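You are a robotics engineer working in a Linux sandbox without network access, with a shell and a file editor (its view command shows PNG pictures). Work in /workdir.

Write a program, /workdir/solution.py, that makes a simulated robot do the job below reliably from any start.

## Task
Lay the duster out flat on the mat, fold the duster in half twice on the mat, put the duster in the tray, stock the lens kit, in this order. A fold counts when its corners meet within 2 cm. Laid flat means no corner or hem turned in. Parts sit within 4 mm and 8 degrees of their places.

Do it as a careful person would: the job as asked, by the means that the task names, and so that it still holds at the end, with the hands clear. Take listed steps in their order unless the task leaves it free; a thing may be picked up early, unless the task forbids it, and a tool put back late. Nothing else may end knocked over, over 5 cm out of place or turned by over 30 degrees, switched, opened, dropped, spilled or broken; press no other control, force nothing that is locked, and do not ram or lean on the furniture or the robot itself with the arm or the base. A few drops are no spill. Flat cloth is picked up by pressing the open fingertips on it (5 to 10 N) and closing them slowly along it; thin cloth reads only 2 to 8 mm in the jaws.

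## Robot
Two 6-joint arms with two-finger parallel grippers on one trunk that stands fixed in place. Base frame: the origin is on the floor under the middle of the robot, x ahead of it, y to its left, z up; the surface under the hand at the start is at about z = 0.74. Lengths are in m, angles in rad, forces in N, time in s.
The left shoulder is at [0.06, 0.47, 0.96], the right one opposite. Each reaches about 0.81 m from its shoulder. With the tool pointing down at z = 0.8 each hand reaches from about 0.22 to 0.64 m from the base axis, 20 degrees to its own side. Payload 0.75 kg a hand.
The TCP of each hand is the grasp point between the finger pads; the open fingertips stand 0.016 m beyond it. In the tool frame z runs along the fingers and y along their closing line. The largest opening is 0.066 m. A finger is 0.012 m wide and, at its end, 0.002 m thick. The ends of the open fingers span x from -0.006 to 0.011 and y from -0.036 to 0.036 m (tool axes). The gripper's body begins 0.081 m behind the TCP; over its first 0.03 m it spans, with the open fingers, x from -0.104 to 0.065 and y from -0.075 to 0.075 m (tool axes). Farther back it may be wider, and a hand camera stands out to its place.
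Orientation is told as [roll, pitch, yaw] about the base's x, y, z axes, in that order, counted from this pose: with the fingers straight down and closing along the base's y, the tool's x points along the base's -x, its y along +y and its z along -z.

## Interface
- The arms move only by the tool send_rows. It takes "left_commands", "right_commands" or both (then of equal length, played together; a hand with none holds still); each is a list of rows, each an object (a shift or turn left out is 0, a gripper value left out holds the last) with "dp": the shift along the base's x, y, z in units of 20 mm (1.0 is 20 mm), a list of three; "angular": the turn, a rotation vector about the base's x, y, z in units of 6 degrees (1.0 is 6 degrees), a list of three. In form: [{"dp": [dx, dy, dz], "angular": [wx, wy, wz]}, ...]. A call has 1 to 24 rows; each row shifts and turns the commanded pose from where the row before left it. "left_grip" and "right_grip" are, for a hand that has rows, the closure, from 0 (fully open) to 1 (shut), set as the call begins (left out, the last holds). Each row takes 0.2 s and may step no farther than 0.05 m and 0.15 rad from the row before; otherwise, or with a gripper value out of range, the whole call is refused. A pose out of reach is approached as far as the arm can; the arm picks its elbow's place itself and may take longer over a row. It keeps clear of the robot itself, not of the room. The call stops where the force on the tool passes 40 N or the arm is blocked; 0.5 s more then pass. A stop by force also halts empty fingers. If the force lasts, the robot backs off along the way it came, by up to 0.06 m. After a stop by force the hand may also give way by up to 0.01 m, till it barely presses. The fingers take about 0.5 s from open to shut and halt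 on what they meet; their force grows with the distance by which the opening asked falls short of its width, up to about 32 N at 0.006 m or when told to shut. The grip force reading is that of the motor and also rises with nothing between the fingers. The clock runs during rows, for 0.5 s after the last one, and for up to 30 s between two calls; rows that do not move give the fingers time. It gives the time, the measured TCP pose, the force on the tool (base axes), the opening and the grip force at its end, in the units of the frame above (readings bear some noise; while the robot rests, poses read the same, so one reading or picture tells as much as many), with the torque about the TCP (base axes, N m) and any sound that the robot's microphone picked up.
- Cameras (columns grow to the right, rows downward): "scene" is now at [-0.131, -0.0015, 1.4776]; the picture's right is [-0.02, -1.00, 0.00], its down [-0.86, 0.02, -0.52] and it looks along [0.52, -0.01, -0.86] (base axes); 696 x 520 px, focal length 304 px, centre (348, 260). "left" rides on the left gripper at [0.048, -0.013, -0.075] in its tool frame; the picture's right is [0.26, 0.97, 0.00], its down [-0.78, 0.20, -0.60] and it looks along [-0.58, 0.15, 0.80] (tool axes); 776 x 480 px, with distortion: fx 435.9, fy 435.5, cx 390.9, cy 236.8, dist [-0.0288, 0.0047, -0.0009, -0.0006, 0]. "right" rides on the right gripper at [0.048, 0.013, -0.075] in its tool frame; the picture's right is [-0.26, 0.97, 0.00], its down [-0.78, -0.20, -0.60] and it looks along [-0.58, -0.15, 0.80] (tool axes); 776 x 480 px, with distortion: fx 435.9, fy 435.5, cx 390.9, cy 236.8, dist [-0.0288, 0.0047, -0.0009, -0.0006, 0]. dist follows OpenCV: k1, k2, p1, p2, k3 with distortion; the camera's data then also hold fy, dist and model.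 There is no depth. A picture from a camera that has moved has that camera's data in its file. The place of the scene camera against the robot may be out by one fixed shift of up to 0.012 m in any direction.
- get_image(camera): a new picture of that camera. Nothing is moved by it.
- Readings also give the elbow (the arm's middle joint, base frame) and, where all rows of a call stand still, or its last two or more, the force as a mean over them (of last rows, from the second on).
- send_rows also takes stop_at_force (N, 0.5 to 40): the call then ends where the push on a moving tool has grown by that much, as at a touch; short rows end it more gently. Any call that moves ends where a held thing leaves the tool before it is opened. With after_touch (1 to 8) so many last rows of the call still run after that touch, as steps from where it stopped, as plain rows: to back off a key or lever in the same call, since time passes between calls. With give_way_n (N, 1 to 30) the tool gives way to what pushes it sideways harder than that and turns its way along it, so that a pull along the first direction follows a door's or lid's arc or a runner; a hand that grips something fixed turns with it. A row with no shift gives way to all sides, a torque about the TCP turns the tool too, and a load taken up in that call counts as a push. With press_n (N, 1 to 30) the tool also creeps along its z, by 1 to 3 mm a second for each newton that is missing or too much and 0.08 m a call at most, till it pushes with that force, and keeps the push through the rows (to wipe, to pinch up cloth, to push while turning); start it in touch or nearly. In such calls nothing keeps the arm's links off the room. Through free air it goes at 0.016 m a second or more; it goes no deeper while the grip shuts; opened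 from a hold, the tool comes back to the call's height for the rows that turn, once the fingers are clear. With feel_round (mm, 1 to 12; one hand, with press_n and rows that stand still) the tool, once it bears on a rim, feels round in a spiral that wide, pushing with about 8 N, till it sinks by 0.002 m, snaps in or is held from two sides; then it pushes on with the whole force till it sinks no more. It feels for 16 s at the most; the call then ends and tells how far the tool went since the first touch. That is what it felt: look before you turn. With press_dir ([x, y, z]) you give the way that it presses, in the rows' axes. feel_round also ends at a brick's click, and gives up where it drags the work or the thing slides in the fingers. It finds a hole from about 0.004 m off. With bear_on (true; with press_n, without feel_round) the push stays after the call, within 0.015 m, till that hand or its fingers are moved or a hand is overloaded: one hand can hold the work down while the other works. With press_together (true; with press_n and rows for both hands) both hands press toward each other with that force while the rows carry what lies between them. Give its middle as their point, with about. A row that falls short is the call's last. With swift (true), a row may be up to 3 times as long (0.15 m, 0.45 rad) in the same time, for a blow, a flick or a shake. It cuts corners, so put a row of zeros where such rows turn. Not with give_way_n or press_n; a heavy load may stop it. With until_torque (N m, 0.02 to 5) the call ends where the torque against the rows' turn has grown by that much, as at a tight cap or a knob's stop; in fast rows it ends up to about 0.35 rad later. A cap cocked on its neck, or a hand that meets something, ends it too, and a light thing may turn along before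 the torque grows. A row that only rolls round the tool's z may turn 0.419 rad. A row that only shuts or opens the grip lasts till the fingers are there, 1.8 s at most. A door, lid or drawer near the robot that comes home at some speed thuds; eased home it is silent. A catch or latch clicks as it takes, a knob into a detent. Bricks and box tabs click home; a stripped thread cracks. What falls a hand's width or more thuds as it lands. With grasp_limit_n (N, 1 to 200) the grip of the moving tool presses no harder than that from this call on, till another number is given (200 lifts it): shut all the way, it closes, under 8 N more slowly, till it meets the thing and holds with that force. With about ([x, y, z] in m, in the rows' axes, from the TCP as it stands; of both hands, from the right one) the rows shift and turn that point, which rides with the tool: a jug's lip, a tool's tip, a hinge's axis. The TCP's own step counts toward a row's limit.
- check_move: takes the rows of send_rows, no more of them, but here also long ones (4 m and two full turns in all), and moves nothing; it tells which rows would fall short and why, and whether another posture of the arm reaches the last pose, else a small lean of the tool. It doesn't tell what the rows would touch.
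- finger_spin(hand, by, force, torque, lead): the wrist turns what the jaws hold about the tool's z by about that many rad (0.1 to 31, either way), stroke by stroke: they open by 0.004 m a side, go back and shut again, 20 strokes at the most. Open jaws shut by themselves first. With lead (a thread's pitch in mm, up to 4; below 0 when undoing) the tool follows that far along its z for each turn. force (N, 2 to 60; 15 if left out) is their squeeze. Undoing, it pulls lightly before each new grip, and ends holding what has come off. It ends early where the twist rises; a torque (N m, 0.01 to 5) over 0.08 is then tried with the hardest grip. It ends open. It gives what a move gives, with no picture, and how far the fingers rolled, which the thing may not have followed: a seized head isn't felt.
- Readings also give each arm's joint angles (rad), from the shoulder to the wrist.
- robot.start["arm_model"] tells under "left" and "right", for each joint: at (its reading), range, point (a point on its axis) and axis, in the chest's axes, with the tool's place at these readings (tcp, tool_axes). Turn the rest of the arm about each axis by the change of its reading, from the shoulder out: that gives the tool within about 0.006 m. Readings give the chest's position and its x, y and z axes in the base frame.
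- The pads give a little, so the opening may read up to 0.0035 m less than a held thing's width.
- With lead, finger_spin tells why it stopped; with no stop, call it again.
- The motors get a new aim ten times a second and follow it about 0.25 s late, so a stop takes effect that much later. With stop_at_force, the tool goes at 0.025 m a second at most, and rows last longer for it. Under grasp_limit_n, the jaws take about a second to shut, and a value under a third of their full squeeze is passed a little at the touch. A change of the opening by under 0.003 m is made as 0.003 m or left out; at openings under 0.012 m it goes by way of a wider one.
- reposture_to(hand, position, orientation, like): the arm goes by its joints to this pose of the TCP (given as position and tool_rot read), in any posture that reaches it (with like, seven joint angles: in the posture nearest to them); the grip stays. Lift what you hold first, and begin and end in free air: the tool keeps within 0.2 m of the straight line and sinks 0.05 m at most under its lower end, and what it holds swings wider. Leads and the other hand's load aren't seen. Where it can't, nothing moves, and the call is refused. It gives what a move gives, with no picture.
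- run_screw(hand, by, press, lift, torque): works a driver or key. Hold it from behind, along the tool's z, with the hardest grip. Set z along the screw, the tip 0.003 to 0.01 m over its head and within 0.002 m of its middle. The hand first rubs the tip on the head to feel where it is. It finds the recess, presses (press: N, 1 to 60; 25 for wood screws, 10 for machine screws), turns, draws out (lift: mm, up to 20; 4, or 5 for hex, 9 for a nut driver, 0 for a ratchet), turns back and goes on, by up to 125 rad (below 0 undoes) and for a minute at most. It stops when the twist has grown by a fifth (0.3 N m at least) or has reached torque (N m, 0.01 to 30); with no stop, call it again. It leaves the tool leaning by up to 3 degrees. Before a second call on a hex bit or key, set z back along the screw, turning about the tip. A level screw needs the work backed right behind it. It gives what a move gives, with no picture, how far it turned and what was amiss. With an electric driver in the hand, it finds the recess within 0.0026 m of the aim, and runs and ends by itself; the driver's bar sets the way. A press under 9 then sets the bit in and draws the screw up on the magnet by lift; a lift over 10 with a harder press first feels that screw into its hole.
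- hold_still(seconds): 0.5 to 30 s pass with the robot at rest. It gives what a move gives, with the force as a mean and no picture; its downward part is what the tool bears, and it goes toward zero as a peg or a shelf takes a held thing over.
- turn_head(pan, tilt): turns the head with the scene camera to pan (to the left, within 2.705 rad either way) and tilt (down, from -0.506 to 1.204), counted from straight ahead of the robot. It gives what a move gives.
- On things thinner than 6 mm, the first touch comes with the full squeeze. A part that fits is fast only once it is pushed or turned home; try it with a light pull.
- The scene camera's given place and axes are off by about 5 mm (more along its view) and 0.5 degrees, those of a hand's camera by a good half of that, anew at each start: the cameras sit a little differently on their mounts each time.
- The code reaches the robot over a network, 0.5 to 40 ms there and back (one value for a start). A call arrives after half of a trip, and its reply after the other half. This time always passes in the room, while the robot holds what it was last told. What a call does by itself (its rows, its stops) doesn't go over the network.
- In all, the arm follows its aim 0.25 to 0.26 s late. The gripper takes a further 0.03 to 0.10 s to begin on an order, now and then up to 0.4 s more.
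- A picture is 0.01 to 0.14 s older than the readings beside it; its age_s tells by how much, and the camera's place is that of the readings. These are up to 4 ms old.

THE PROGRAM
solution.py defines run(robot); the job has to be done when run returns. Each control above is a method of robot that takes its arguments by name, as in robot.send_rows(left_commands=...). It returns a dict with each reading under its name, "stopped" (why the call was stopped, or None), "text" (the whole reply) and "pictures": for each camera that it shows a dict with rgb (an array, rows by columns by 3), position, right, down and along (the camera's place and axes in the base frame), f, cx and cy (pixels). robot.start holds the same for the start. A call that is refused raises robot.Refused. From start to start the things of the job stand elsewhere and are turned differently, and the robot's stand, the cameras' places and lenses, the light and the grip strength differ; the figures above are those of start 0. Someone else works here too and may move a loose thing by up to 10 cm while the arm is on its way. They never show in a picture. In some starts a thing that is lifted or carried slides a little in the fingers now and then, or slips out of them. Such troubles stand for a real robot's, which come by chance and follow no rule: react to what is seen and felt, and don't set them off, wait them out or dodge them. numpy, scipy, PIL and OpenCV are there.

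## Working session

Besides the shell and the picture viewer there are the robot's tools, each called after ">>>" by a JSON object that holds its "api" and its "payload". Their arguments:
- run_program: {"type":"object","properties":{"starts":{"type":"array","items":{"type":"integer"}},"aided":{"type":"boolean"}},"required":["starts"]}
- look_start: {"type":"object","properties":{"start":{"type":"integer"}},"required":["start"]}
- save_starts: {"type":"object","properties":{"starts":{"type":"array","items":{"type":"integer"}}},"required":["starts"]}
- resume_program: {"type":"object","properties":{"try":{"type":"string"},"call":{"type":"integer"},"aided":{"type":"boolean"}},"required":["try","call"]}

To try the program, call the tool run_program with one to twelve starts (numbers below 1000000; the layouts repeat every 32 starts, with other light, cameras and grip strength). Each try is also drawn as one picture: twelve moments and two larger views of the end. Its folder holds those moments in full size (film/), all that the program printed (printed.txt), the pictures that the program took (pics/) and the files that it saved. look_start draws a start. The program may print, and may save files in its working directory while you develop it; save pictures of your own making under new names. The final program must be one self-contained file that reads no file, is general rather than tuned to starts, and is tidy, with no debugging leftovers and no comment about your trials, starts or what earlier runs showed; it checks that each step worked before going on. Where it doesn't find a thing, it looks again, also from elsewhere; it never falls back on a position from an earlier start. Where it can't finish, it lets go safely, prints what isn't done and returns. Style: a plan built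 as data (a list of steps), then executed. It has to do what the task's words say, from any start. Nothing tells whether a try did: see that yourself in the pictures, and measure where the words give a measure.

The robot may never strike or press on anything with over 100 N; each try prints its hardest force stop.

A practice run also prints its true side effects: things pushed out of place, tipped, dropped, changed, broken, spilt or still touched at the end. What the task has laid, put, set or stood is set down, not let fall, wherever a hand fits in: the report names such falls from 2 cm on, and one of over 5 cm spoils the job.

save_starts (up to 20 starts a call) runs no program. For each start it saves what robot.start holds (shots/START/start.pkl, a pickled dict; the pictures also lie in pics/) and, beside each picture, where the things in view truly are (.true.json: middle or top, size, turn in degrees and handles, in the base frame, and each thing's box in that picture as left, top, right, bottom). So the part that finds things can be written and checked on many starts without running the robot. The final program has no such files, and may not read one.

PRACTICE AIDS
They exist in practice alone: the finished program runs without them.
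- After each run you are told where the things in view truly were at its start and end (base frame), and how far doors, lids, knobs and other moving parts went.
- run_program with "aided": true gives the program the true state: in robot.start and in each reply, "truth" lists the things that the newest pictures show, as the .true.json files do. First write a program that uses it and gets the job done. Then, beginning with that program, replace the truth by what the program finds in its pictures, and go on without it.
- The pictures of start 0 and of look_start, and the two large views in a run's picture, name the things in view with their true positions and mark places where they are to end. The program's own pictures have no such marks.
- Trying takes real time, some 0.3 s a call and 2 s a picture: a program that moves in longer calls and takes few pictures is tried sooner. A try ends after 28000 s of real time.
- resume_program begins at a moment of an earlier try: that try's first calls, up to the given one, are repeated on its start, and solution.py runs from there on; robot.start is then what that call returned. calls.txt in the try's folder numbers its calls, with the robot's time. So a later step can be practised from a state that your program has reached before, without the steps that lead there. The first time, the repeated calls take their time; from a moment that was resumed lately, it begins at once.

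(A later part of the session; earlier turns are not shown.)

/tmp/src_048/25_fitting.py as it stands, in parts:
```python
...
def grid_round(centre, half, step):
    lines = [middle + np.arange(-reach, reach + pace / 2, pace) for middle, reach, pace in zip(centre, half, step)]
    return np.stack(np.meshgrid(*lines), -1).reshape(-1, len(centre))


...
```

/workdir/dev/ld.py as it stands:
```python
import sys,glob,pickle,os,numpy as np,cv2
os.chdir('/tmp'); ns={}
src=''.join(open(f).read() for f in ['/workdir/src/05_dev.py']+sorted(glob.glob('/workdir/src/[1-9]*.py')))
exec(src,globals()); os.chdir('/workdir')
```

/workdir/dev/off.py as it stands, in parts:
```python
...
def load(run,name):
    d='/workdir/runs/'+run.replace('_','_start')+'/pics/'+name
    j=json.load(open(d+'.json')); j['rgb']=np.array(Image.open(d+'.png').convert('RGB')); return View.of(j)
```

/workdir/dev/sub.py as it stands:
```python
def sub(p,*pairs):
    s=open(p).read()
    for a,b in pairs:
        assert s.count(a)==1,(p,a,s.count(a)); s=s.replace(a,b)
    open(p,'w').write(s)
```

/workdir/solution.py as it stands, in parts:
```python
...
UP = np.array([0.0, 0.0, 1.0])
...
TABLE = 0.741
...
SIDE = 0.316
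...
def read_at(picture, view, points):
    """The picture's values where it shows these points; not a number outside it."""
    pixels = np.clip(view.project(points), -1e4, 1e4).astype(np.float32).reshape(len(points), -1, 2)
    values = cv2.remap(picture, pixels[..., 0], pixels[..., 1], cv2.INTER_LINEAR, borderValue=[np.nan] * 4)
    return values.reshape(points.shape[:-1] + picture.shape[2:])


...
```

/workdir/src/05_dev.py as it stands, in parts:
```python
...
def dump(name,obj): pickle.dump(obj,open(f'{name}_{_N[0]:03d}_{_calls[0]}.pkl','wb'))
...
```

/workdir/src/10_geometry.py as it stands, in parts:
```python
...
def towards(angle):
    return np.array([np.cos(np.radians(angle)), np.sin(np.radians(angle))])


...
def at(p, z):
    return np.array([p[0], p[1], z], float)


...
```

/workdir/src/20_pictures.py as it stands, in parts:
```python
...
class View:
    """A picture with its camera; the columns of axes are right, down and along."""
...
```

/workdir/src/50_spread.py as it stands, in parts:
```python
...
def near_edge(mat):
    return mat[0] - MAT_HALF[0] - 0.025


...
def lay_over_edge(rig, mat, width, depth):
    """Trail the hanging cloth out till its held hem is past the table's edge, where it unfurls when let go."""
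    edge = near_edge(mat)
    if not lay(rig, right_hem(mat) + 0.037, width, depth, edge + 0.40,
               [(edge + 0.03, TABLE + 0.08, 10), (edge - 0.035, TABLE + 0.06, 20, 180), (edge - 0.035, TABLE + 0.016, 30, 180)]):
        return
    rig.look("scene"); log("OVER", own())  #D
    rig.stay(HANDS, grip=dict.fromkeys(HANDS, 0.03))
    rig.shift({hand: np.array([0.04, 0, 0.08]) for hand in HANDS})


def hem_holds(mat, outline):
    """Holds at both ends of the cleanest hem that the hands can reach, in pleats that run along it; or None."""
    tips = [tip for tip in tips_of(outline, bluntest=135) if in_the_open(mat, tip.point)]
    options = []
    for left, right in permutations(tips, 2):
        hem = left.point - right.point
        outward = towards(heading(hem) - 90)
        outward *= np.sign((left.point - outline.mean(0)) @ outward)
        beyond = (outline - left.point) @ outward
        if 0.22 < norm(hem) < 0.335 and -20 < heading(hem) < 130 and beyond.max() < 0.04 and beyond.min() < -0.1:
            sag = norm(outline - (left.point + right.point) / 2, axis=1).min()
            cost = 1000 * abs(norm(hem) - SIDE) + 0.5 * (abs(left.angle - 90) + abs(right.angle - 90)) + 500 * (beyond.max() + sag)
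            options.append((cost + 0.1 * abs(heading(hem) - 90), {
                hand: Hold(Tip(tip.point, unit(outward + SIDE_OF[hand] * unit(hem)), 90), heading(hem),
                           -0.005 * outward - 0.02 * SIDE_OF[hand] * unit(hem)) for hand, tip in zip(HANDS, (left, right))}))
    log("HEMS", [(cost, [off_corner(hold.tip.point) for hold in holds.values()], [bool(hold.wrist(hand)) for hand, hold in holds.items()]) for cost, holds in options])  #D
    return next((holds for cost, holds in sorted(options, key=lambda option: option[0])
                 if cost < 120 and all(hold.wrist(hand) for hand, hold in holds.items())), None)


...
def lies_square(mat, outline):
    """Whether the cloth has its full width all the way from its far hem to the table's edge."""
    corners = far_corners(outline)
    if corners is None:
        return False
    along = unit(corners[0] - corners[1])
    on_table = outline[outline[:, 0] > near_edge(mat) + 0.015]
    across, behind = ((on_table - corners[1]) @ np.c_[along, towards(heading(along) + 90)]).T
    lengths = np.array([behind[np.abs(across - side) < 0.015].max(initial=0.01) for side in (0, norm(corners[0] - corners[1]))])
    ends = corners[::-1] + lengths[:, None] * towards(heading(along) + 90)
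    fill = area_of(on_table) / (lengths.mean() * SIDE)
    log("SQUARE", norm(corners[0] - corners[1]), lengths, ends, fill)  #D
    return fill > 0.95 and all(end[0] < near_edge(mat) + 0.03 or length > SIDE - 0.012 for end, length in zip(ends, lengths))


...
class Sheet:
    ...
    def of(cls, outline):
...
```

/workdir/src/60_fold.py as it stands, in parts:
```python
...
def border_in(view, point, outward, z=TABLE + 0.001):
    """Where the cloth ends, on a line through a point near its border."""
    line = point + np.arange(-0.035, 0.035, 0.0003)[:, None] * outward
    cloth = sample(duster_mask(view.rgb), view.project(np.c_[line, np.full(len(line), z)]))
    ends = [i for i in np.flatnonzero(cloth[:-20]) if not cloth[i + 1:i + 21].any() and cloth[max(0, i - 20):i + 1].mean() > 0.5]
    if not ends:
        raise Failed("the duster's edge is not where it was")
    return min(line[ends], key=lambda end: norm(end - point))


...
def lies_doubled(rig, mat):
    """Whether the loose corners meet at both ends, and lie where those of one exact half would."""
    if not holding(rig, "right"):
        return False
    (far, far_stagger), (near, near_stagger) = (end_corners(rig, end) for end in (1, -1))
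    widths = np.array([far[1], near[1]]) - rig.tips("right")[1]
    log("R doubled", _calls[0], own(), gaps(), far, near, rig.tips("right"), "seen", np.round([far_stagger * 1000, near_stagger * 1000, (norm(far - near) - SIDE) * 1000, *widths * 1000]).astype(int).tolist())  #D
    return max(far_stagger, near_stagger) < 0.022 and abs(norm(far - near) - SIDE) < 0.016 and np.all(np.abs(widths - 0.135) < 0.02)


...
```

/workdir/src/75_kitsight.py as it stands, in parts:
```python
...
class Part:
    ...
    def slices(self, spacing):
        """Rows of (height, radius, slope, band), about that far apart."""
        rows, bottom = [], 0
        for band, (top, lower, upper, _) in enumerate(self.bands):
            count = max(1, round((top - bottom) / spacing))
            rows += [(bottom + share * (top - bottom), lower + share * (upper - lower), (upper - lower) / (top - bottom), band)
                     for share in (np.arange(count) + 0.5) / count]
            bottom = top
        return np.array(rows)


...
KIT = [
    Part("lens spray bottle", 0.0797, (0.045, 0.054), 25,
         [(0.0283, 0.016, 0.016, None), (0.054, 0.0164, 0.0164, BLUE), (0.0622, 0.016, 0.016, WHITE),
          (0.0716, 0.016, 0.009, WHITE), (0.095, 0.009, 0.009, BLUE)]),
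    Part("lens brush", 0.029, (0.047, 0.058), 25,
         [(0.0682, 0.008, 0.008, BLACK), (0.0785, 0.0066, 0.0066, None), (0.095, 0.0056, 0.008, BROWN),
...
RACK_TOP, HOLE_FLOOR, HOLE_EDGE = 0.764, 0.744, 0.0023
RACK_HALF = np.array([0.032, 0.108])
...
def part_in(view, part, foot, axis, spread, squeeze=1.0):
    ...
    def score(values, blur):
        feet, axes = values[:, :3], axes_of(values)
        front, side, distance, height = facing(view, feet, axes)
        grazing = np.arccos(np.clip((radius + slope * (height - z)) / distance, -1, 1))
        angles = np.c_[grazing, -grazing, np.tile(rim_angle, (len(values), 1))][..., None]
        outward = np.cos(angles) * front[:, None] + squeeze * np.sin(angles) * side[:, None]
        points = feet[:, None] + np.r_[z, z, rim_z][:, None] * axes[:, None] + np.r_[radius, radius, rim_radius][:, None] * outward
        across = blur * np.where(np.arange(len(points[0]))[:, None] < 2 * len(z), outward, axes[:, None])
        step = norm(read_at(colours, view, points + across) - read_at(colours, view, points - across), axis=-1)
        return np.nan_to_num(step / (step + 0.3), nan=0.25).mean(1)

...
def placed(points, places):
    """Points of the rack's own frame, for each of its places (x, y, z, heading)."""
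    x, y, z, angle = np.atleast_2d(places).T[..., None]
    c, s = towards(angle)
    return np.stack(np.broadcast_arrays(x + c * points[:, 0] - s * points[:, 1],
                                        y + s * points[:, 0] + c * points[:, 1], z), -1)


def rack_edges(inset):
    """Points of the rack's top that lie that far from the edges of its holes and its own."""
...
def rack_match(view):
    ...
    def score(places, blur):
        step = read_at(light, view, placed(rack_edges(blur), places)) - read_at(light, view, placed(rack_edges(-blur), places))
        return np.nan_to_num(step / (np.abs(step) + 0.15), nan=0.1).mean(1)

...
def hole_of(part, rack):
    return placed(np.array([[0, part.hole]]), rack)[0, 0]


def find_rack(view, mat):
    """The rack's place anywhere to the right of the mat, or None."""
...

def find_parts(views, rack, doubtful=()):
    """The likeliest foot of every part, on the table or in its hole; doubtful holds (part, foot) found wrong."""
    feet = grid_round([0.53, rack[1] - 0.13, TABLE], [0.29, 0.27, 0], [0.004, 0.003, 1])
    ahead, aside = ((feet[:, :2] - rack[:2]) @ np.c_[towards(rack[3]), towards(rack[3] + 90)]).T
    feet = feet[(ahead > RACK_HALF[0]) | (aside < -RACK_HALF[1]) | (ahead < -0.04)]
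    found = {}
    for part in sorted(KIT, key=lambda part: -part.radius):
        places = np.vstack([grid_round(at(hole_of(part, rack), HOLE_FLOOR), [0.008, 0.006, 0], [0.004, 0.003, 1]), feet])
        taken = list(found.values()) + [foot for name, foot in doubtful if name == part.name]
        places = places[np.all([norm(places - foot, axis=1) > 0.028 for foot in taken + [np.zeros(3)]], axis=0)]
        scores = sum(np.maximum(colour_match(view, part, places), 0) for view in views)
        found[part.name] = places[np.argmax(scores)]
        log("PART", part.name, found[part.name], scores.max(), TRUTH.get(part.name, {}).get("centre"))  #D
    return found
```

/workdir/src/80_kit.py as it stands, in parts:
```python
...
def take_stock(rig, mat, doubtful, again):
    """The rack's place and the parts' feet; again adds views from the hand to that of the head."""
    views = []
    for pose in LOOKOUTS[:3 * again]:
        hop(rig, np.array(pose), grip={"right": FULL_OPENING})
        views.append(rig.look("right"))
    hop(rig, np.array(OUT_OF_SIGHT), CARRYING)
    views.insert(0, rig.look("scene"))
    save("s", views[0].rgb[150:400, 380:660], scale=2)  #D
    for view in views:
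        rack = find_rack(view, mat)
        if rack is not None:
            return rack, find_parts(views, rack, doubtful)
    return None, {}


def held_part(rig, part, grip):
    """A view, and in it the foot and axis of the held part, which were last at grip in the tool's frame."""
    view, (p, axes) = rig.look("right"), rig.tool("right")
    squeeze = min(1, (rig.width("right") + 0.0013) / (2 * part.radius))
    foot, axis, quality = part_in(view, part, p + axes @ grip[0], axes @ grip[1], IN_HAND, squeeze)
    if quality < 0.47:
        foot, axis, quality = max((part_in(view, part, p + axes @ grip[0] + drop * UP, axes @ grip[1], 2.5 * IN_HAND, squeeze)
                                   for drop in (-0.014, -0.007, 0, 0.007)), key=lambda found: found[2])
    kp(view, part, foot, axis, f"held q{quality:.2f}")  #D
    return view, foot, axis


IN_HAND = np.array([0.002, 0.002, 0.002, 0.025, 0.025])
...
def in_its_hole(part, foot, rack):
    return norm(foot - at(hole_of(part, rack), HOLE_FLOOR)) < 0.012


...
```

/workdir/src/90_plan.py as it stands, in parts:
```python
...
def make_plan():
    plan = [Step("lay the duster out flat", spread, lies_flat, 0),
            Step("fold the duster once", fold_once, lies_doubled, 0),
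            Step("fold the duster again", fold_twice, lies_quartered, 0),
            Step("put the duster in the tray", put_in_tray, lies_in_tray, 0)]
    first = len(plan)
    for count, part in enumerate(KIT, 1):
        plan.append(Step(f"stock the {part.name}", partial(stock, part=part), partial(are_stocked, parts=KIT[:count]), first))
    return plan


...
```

View /workdir/runs/129_start104/film.png

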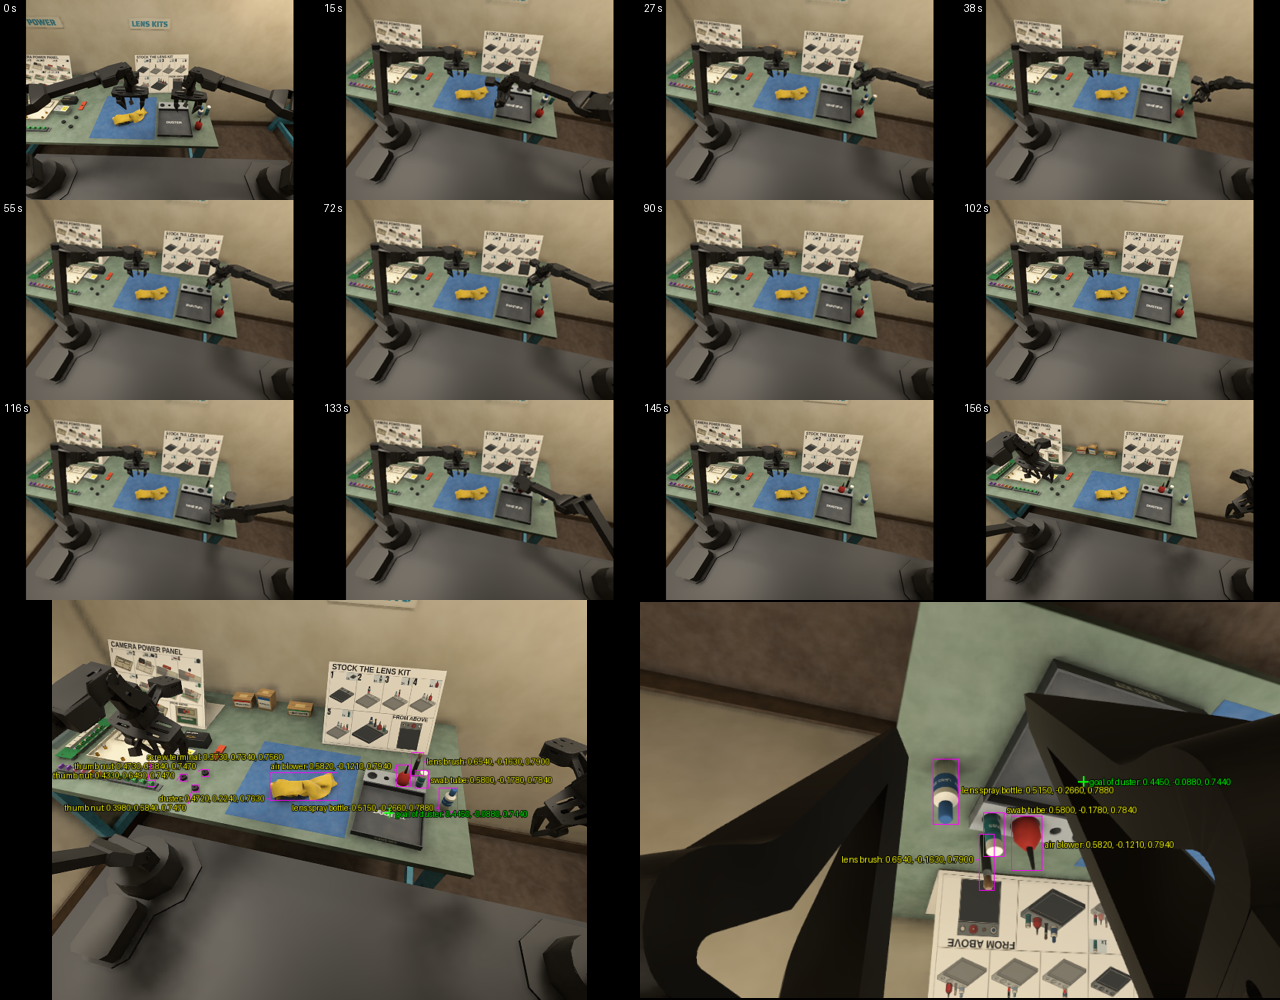

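```bash
cd /workdir; cat > /tmp/k.py <<'E'
exec(open('dev/ld.py').read())
import json
from PIL import Image
for d,mat in [('129_start104',(0.513,0.239)),('129_start105',(0.513,0.089)),('129_start96',(0.463,0.089))]:
    for f in sorted(glob.glob(f'runs/{d}/pics/*_scene.json'))[2:]:
        p=json.load(open(f)); p['rgb']=np.array(Image.open(f[:-4]+'png').convert('RGB')); v=View.of(p)
        rack=find_rack(v,np.array(mat))
        if rack is None: print(f,None); continue
        feet=find_parts([v],rack)
        print(f[5:],rack.round(3),[(q.name[-5:],feet[q.name].round(3).tolist(),bool(in_its_hole(q,feet[q.name],rack)),round(norm(feet[q.name]-at(hole_of(q,rack),HOLE_FLOOR))*1000)) for q in KIT])
E
python3 /tmp/k.py; for f in runs/*_start*/log.txt; do if grep -q '^DONE stock the swab' $f; then awk -v f=$f '/^STEP stock/{s=$NF} /^DONE stock/{printf "%s ", $(NF-0)==""?"":""; for(i=1;i<=NF;i++) if($i ~ /^[0-9]+$/ && $(i-1) ~ /^[0-9]+\.[0-9]$/){printf "%d ", $i-s; break}} /^FAILED stock/{printf "F "} END{print f}' $f; fi; done | tail -50
```

```text
129_start104/pics/020_scene.json [ 0.59  -0.091  0.764 -0.732] [('ottle', [0.512, -0.272, 0.741], False, 273), ('brush', [0.656, -0.17, 0.741], False, 126), ('lower', [0.428, -0.251, 0.741], False, 210), (' tube', [0.528, -0.326, 0.741], False, 164)]
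129_start104/pics/116_scene.json [ 0.582 -0.097  0.764 -3.716] [('ottle', [0.512, -0.272, 0.741], False, 266), ('brush', [0.656, -0.17, 0.741], False, 125), ('lower', [0.42, -0.248, 0.741], False, 204), (' tube', [0.581, -0.18, 0.744], True, 4)]
129_start104/pics/118_scene.json [ 0.583 -0.097  0.764 -3.199] [('ottle', [0.512, -0.272, 0.741], False, 266), ('brush', [0.656, -0.17, 0.741], False, 124), ('lower', [0.42, -0.248, 0.741], False, 204), (' tube', [0.586, -0.183, 0.744], True, 9)]
129_start104/pics/154_scene.json [ 0.582 -0.1    0.764 -4.122] [('ottle', [0.512, -0.272, 0.741], False, 263), ('brush', [0.652, -0.17, 0.741], False, 120), ('lower', [0.612, -0.134, 0.741], False, 33), (' tube', [0.244, -0.23, 0.741], False, 336)]
129_start104/pics/156_scene.json [ 0.582 -0.1    0.764 -4.127] [('ottle', [0.512, -0.272, 0.741], False, 263), ('brush', [0.652, -0.17, 0.741], False, 120), ('lower', [0.612, -0.134, 0.741], False, 33), (' tube', [0.24, -0.23, 0.741], False, 340)]
129_start104/pics/158_scene.json [ 0.582 -0.1    0.764 -4.126] [('ottle', [0.512, -0.272, 0.741], False, 263), ('brush', [0.652, -0.17, 0.741], False, 120), ('lower', [0.612, -0.134, 0.741], False, 33), (' tube', [0.24, -0.227, 0.741], False, 339)]
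129_start105/pics/020_scene.json [ 0.608 -0.238  0.764  0.094] [('ottle', [0.356, -0.392, 0.741], False, 343), ('brush', [0.728, -0.428, 0.741], False, 250), ('lower', [0.616, -0.425, 0.741], False, 161), (' tube', [0.476, -0.443, 0.741], False, 180)]
129_start105/pics/052_scene.json [ 0.61  -0.237  0.764  1.229] [('ottle', [0.352, -0.391, 0.741], False, 347), ('brush', [0.724, -0.427, 0.741], False, 247), ('lower', [0.616, -0.424, 0.741], False, 161), (' tube', [0.62, -0.323, 0.744], True, 9)]
129_start105/pics/054_scene.json [ 0.61  -0.237  0.764  1.223] [('ottle', [0.356, -0.391, 0.741], False, 344), ('brush', [0.724, -0.427, 0.741], False, 247), ('lower', [0.616, -0.424, 0.741], False, 161), (' tube', [0.616, -0.323, 0.744], True, 5)]
129_start105/pics/056_scene.json [ 0.61  -0.237  0.764  1.221] [('ottle', [0.352, -0.391, 0.741], False, 347), ('brush', [0.724, -0.427, 0.741], False, 247), ('lower', [0.616, -0.424, 0.741], False, 161), (' tube', [0.62, -0.323, 0.744], True, 9)]
129_start105/pics/058_scene.json [ 0.61  -0.237  0.764  1.199] [('ottle', [0.352, -0.391, 0.741], False, 347), ('brush', [0.724, -0.427, 0.741], False, 247), ('lower', [0.616, -0.424, 0.741], False, 161), (' tube', [0.62, -0.323, 0.744], True, 9)]
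129_start105/pics/100_scene.json [ 0.61  -0.237  0.764  1.388] [('ottle', [0.352, -0.391, 0.741], False, 347), ('brush', [0.724, -0.427, 0.741], False, 247), ('lower', [0.619, -0.266, 0.744], True, 9), (' tube', [0.616, -0.323, 0.744], True, 5)]
129_start105/pics/102_scene.json [ 0.61  -0.237  0.764  1.322] [('ottle', [0.356, -0.391, 0.741], False, 344), ('brush', [0.724, -0.427, 0.741], False, 247), ('lower', [0.644, -0.274, 0.741], False, 35), (' tube', [0.244, -0.301, 0.741], False, 369)]
129_start105/pics/104_scene.json [ 0.61  -0.237  0.764  1.295] [('ottle', [0.356, -0.391, 0.741], False, 344), ('brush', [0.724, -0.427, 0.741], False, 247), ('lower', [0.644, -0.274, 0.741], False, 35), (' tube', [0.244, -0.301, 0.741], False, 369)]
129_start105/pics/136_scene.json [ 0.604 -0.238  0.764 -0.072] [('ottle', [0.356, -0.392, 0.741], False, 341), ('brush', [0.728, -0.428, 0.741], False, 252), ('lower', [0.612, -0.267, 0.744], True, 9), (' tube', [0.244, -0.302, 0.741], False, 361)]
129_start105/pics/138_scene.json [ 0.604 -0.238  0.764 -0.137] [('ottle', [0.356, -0.392, 0.741], False, 341), ('brush', [0.728, -0.428, 0.741], False, 252), ('lower', [0.636, -0.275, 0.741], False, 34), (' tube', [0.244, -0.302, 0.741], False, 360)]
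129_start105/pics/147_scene.json [ 0.604 -0.238  0.764 -0.126] [('ottle', [0.356, -0.392, 0.741], False, 341), ('brush', [0.728, -0.428, 0.741], False, 252), ('lower', [0.612, -0.267, 0.744], True, 9), (' tube', [0.244, -0.302, 0.741], False, 360)]
129_start96/pics/020_scene.json [ 0.533 -0.229  0.764  0.564] [('ottle', [0.496, -0.41, 0.741], False, 263), ('brush', [0.54, -0.374, 0.741], False, 174), ('lower', [0.74, -0.419, 0.741], False, 264), (' tube', [0.308, -0.413, 0.741], False, 247)]
129_start96/pics/046_scene.json [ 0.533 -0.229  0.764  0.594] [('ottle', [0.496, -0.41, 0.741], False, 263), ('brush', [0.54, -0.374, 0.741], False, 174), ('lower', [0.74, -0.419, 0.741], False, 264), (' tube', [0.542, -0.312, 0.744], True, 8)]
129_start96/pics/048_scene.json [ 0.533 -0.229  0.764  0.586] [('ottle', [0.496, -0.41, 0.741], False, 263), ('brush', [0.54, -0.374, 0.741], False, 174), ('lower', [0.74, -0.419, 0.741], False, 264), (' tube', [0.542, -0.312, 0.744], True, 8)]
129_start96/pics/089_scene.json [ 0.533 -0.23   0.764  0.607] [('ottle', [0.496, -0.411, 0.741], False, 263), ('brush', [0.536, -0.372, 0.741], False, 171), ('lower', [0.541, -0.256, 0.744], True, 8), (' tube', [0.538, -0.313, 0.744], True, 4)]
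129_start96/pics/091_scene.json [ 0.533 -0.23   0.764  0.647] [('ottle', [0.496, -0.411, 0.741], False, 263), ('brush', [0.536, -0.372, 0.741], False, 171), ('lower', [0.541, -0.256, 0.744], True, 8), (' tube', [0.538, -0.313, 0.744], True, 4)]
129_start96/pics/093_scene.json [ 0.533 -0.23   0.764  0.7  ] [('ottle', [0.496, -0.411, 0.741], False, 263), ('brush', [0.54, -0.375, 0.741], False, 174), ('lower', [0.541, -0.256, 0.744], True, 8), (' tube', [0.538, -0.313, 0.744], True, 4)]
129_start96/pics/129_scene.json [ 0.527 -0.236  0.764 -0.344] [('ottle', [0.496, -0.411, 0.741], False, 257), ('brush', [0.536, -0.372, 0.741], False, 165), ('lower', [0.56, -0.273, 0.741], False, 35), (' tube', [0.534, -0.322, 0.744], True, 9)]
129_start96/pics/131_scene.json [ 0.527 -0.236  0.764 -0.37 ] [('ottle', [0.496, -0.411, 0.741], False, 257), ('brush', [0.536, -0.372, 0.741], False, 165), ('lower', [0.56, -0.273, 0.741], False, 35), (' tube', [0.53, -0.319, 0.744], True, 4)]
129_start96/pics/133_scene.json [ 0.527 -0.236  0.764 -0.37 ] [('ottle', [0.496, -0.411, 0.741], False, 257), ('brush', [0.536, -0.372, 0.741], False, 165), ('lower', [0.56, -0.273, 0.741], False, 35), (' tube', [0.53, -0.319, 0.744], True, 4)]
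129_start96/pics/135_scene.json [ 0.527 -0.236  0.764 -0.308] [('ottle', [0.496, -0.411, 0.741], False, 257), ('brush', [0.536, -0.372, 0.741], False, 165), ('lower', [0.56, -0.273, 0.741], False, 35), (' tube', [0.53, -0.319, 0.744], True, 4)]
 32  26  31 F  69 runs/101_start32/log.txt
 48  32 F  27  24 runs/101_start33/log.txt
 34  31  26  28 runs/101_start46/log.txt
 32  30  26  26 runs/101_start51/log.txt
 38  26  30  30 runs/101_start53/log.txt
 29  29  32  33 runs/127_start99/log.txt
```

```bash
cd /workdir; python3 - <<'E'
exec(open('dev/sub.py').read())
sub('src/75_kitsight.py',
 ('def find_parts(views, rack, doubtful=()):','def find_parts(views, mat, rack, doubtful=()):'),
 ('''    ahead, aside = ((feet[:, :2] - rack[:2]) @ np.c_[towards(rack[3]), towards(rack[3] + 90)]).T
    feet = feet[(ahead > RACK_HALF[0]) | (aside < -RACK_HALF[1]) | (ahead < -0.04)]
''','''    feet = feet[feet[:, 0] > near_edge(mat)]
    offsets = (feet[:, :2] - rack[:2]) @ np.c_[towards(rack[3]), towards(rack[3] + 90)]
    off_rack = np.max(np.abs(offsets) - RACK_HALF, axis=1)
'''),
 ('''        places = np.vstack([grid_round(at(hole_of(part, rack), HOLE_FLOOR), [0.008, 0.006, 0], [0.004, 0.003, 1]), feet])
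''','''        in_hole = grid_round(at(hole_of(part, rack), HOLE_FLOOR), [0.008, 0.006, 0], [0.004, 0.003, 1])
        places = np.vstack([in_hole, feet[off_rack > part.radius]])
'''))
sub('src/80_kit.py',('find_parts(views, rack, doubtful)','find_parts(views, mat, rack, doubtful)'))
E
cat > /tmp/k.py <<'E'
exec(open('dev/ld.py').read())
import json
from PIL import Image
for d,mat in [('129_start104',(0.513,0.239)),('129_start105',(0.513,0.089)),('129_start96',(0.463,0.089)),('127_start99',(0.463,0.089)),('127_start104',(0.513,0.239)),('127_start105',(0.513,0.089)),('101_start32',(0.463,0.089)),('101_start33',(0.463,0.189))]:
    out=[]
    fs=sorted(glob.glob(f'runs/{d}/pics/*_scene.json'))[2:]
    for f in fs[-(11 if '129' in d else 8):]:
        p=json.load(open(f)); p['rgb']=np.array(Image.open(f[:-4]+'png').convert('RGB')); v=View.of(p)
        rack=find_rack(v,np.array(mat))
        if rack is None: out.append('none'); continue
        feet=find_parts([v],np.array(mat),rack)
        out.append(f[-14:-11]+':'+','.join(str(round(norm(feet[q.name]-at(hole_of(q,rack),HOLE_FLOOR))*1000)) for q in KIT))
    print(d,*out,flush=True)
E
time python3 /tmp/k.py
```

```text
129_start104 020:273,126,210,164 116:266,125,204,4 118:266,124,204,9 154:263,120,9,9 156:263,120,9,9 158:263,120,9,9
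129_start105 020:343,250,161,180 052:347,247,161,9 054:344,247,161,5 056:347,247,161,9 058:347,247,161,9 100:347,247,9,5 102:344,247,9,5 104:344,247,9,9 136:341,252,9,5 138:341,252,9,9 147:341,252,9,9
129_start96 020:263,174,264,247 046:263,174,264,8 048:263,174,264,8 089:263,171,8,4 091:263,171,8,4 093:263,174,8,4 129:257,165,8,9 131:257,165,8,4 133:257,165,8,4 135:257,165,8,4
127_start99 333:4,173,272,76 361:4,4,274,76 363:4,4,274,76 394:4,4,9,77 396:4,4,9,77 428:5,9,9,9 430:5,9,9,4 431:5,9,9,4
127_start104 444:4,122,206,158 474:4,4,210,159 476:4,4,210,159 506:5,4,8,159 508:5,4,8,159 513:5,4,8,159 518:5,4,8,159 529:5,4,8,159
127_start105 343:343,248,161,179 366:8,248,161,177 368:8,248,161,177 391:8,0,161,177 393:8,0,161,179 425:4,0,9,179 427:4,9,9,179 536:8,4,9,170
101_start32 527:4,4,9,250 532:4,9,9,250 537:4,4,9,250 542:4,9,4,250 553:4,4,9,250 564:4,4,9,250 575:4,4,9,250 599:0,9,4,4
101_start33 417:4,177,124,131 448:4,4,123,127 450:4,4,124,127 483:4,4,8,127 485:4,4,8,127 511:4,4,9,131 513:4,4,9,131 536:4,4,9,4
real	0m59.749s
user	0m52.246s
sys	0m8.651s
```

```bash
cd /workdir; python3 final.py >/dev/null; cp solution.py /tmp/before.py; python3 - <<'E'
exec(open('dev/sub.py').read())
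sub('src/50_spread.py',
 ('[(edge + 0.03, TABLE + 0.08, 10), (edge - 0.035, TABLE + 0.06, 20, 180), (edge','[(edge + 0.03, TABLE + 0.08, 10), (edge - 0.035, TABLE + 0.06, 20, 180),\n                (edge'),
 ('cost = 1000 * abs(norm(hem) - SIDE) + 0.5 * (abs(left.angle - 90) + abs(right.angle - 90)) + 500 * (beyond.max() + sag)',
  'cost = (1000 * abs(norm(hem) - SIDE) + 0.5 * (abs(left.angle - 90) + abs(right.angle - 90))\n                    + 500 * (beyond.max() + sag))'),
 ('.max(initial=0.01) for side in','.max(initial=0.01)\n                        for side in'))
sub('src/60_fold.py',
 ('np.flatnonzero(cloth[:-20]) if not','np.flatnonzero(cloth[:-20])\n            if not'),
 ('return max(far_stagger, near_stagger) < 0.022 and abs(norm(far - near) - SIDE) < 0.016 and np.all(np.abs(widths - 0.135) < 0.02)',
  'return (max(far_stagger, near_stagger) < 0.022 and abs(norm(far - near) - SIDE) < 0.016\n            and np.all(np.abs(widths - 0.135) < 0.02))'))
sub('src/75_kitsight.py',
 ('lower + share * (upper - lower), (upper','lower + share * (upper - lower),\n                      (upper'),
 ('points = feet[:, None] + np.r_[z, z, rim_z][:, None] * axes[:, None] + np.r_[radius, radius, rim_radius][:, None] * outward',
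  'points = (feet[:, None] + np.r_[z, z, rim_z][:, None] * axes[:, None]\n                  + np.r_[radius, radius, rim_radius][:, None] * outward)'),
 ('step = read_at(light, view, placed(rack_edges(blur), places)) - read_at(light, view, placed(rack_edges(-blur), places))',
  'step = (read_at(light, view, placed(rack_edges(blur), places))\n                - read_at(light, view, placed(rack_edges(-blur), places)))'))
sub('src/80_kit.py',
 ('drop * UP, axes @ grip[1], 2.5 * IN_HAND, squeeze)','drop * UP, axes @ grip[1],\n                                           2.5 * IN_HAND, squeeze)'))
sub('src/90_plan.py',
 ('partial(stock, part=part), partial(are_stocked','partial(stock, part=part),\n                         partial(are_stocked'))
E
python3 final.py; python3 -c "
import ast
print(ast.dump(ast.parse(open('/tmp/before.py').read()))==ast.dump(ast.parse(open('solution.py').read())))"
L=$(( $(date -d '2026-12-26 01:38:30' +%s) - $(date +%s) - 90 )); L=$(( L/50*50 )); python3 final.py $L; grep -n 'TIME_ALLOWED' solution.py
```

```text
unused globals {'run'}
unused in lies_doubled {'mat'}
2122 lines; longest 125
True
unused globals {'run'}
unused in lies_doubled {'mat'}
2122 lines; longest 125
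32:TIME_ALLOWED = 7950  # seconds by the clock, after which the job is given up
362:        self.deadline = time.time() + TIME_ALLOWED
```

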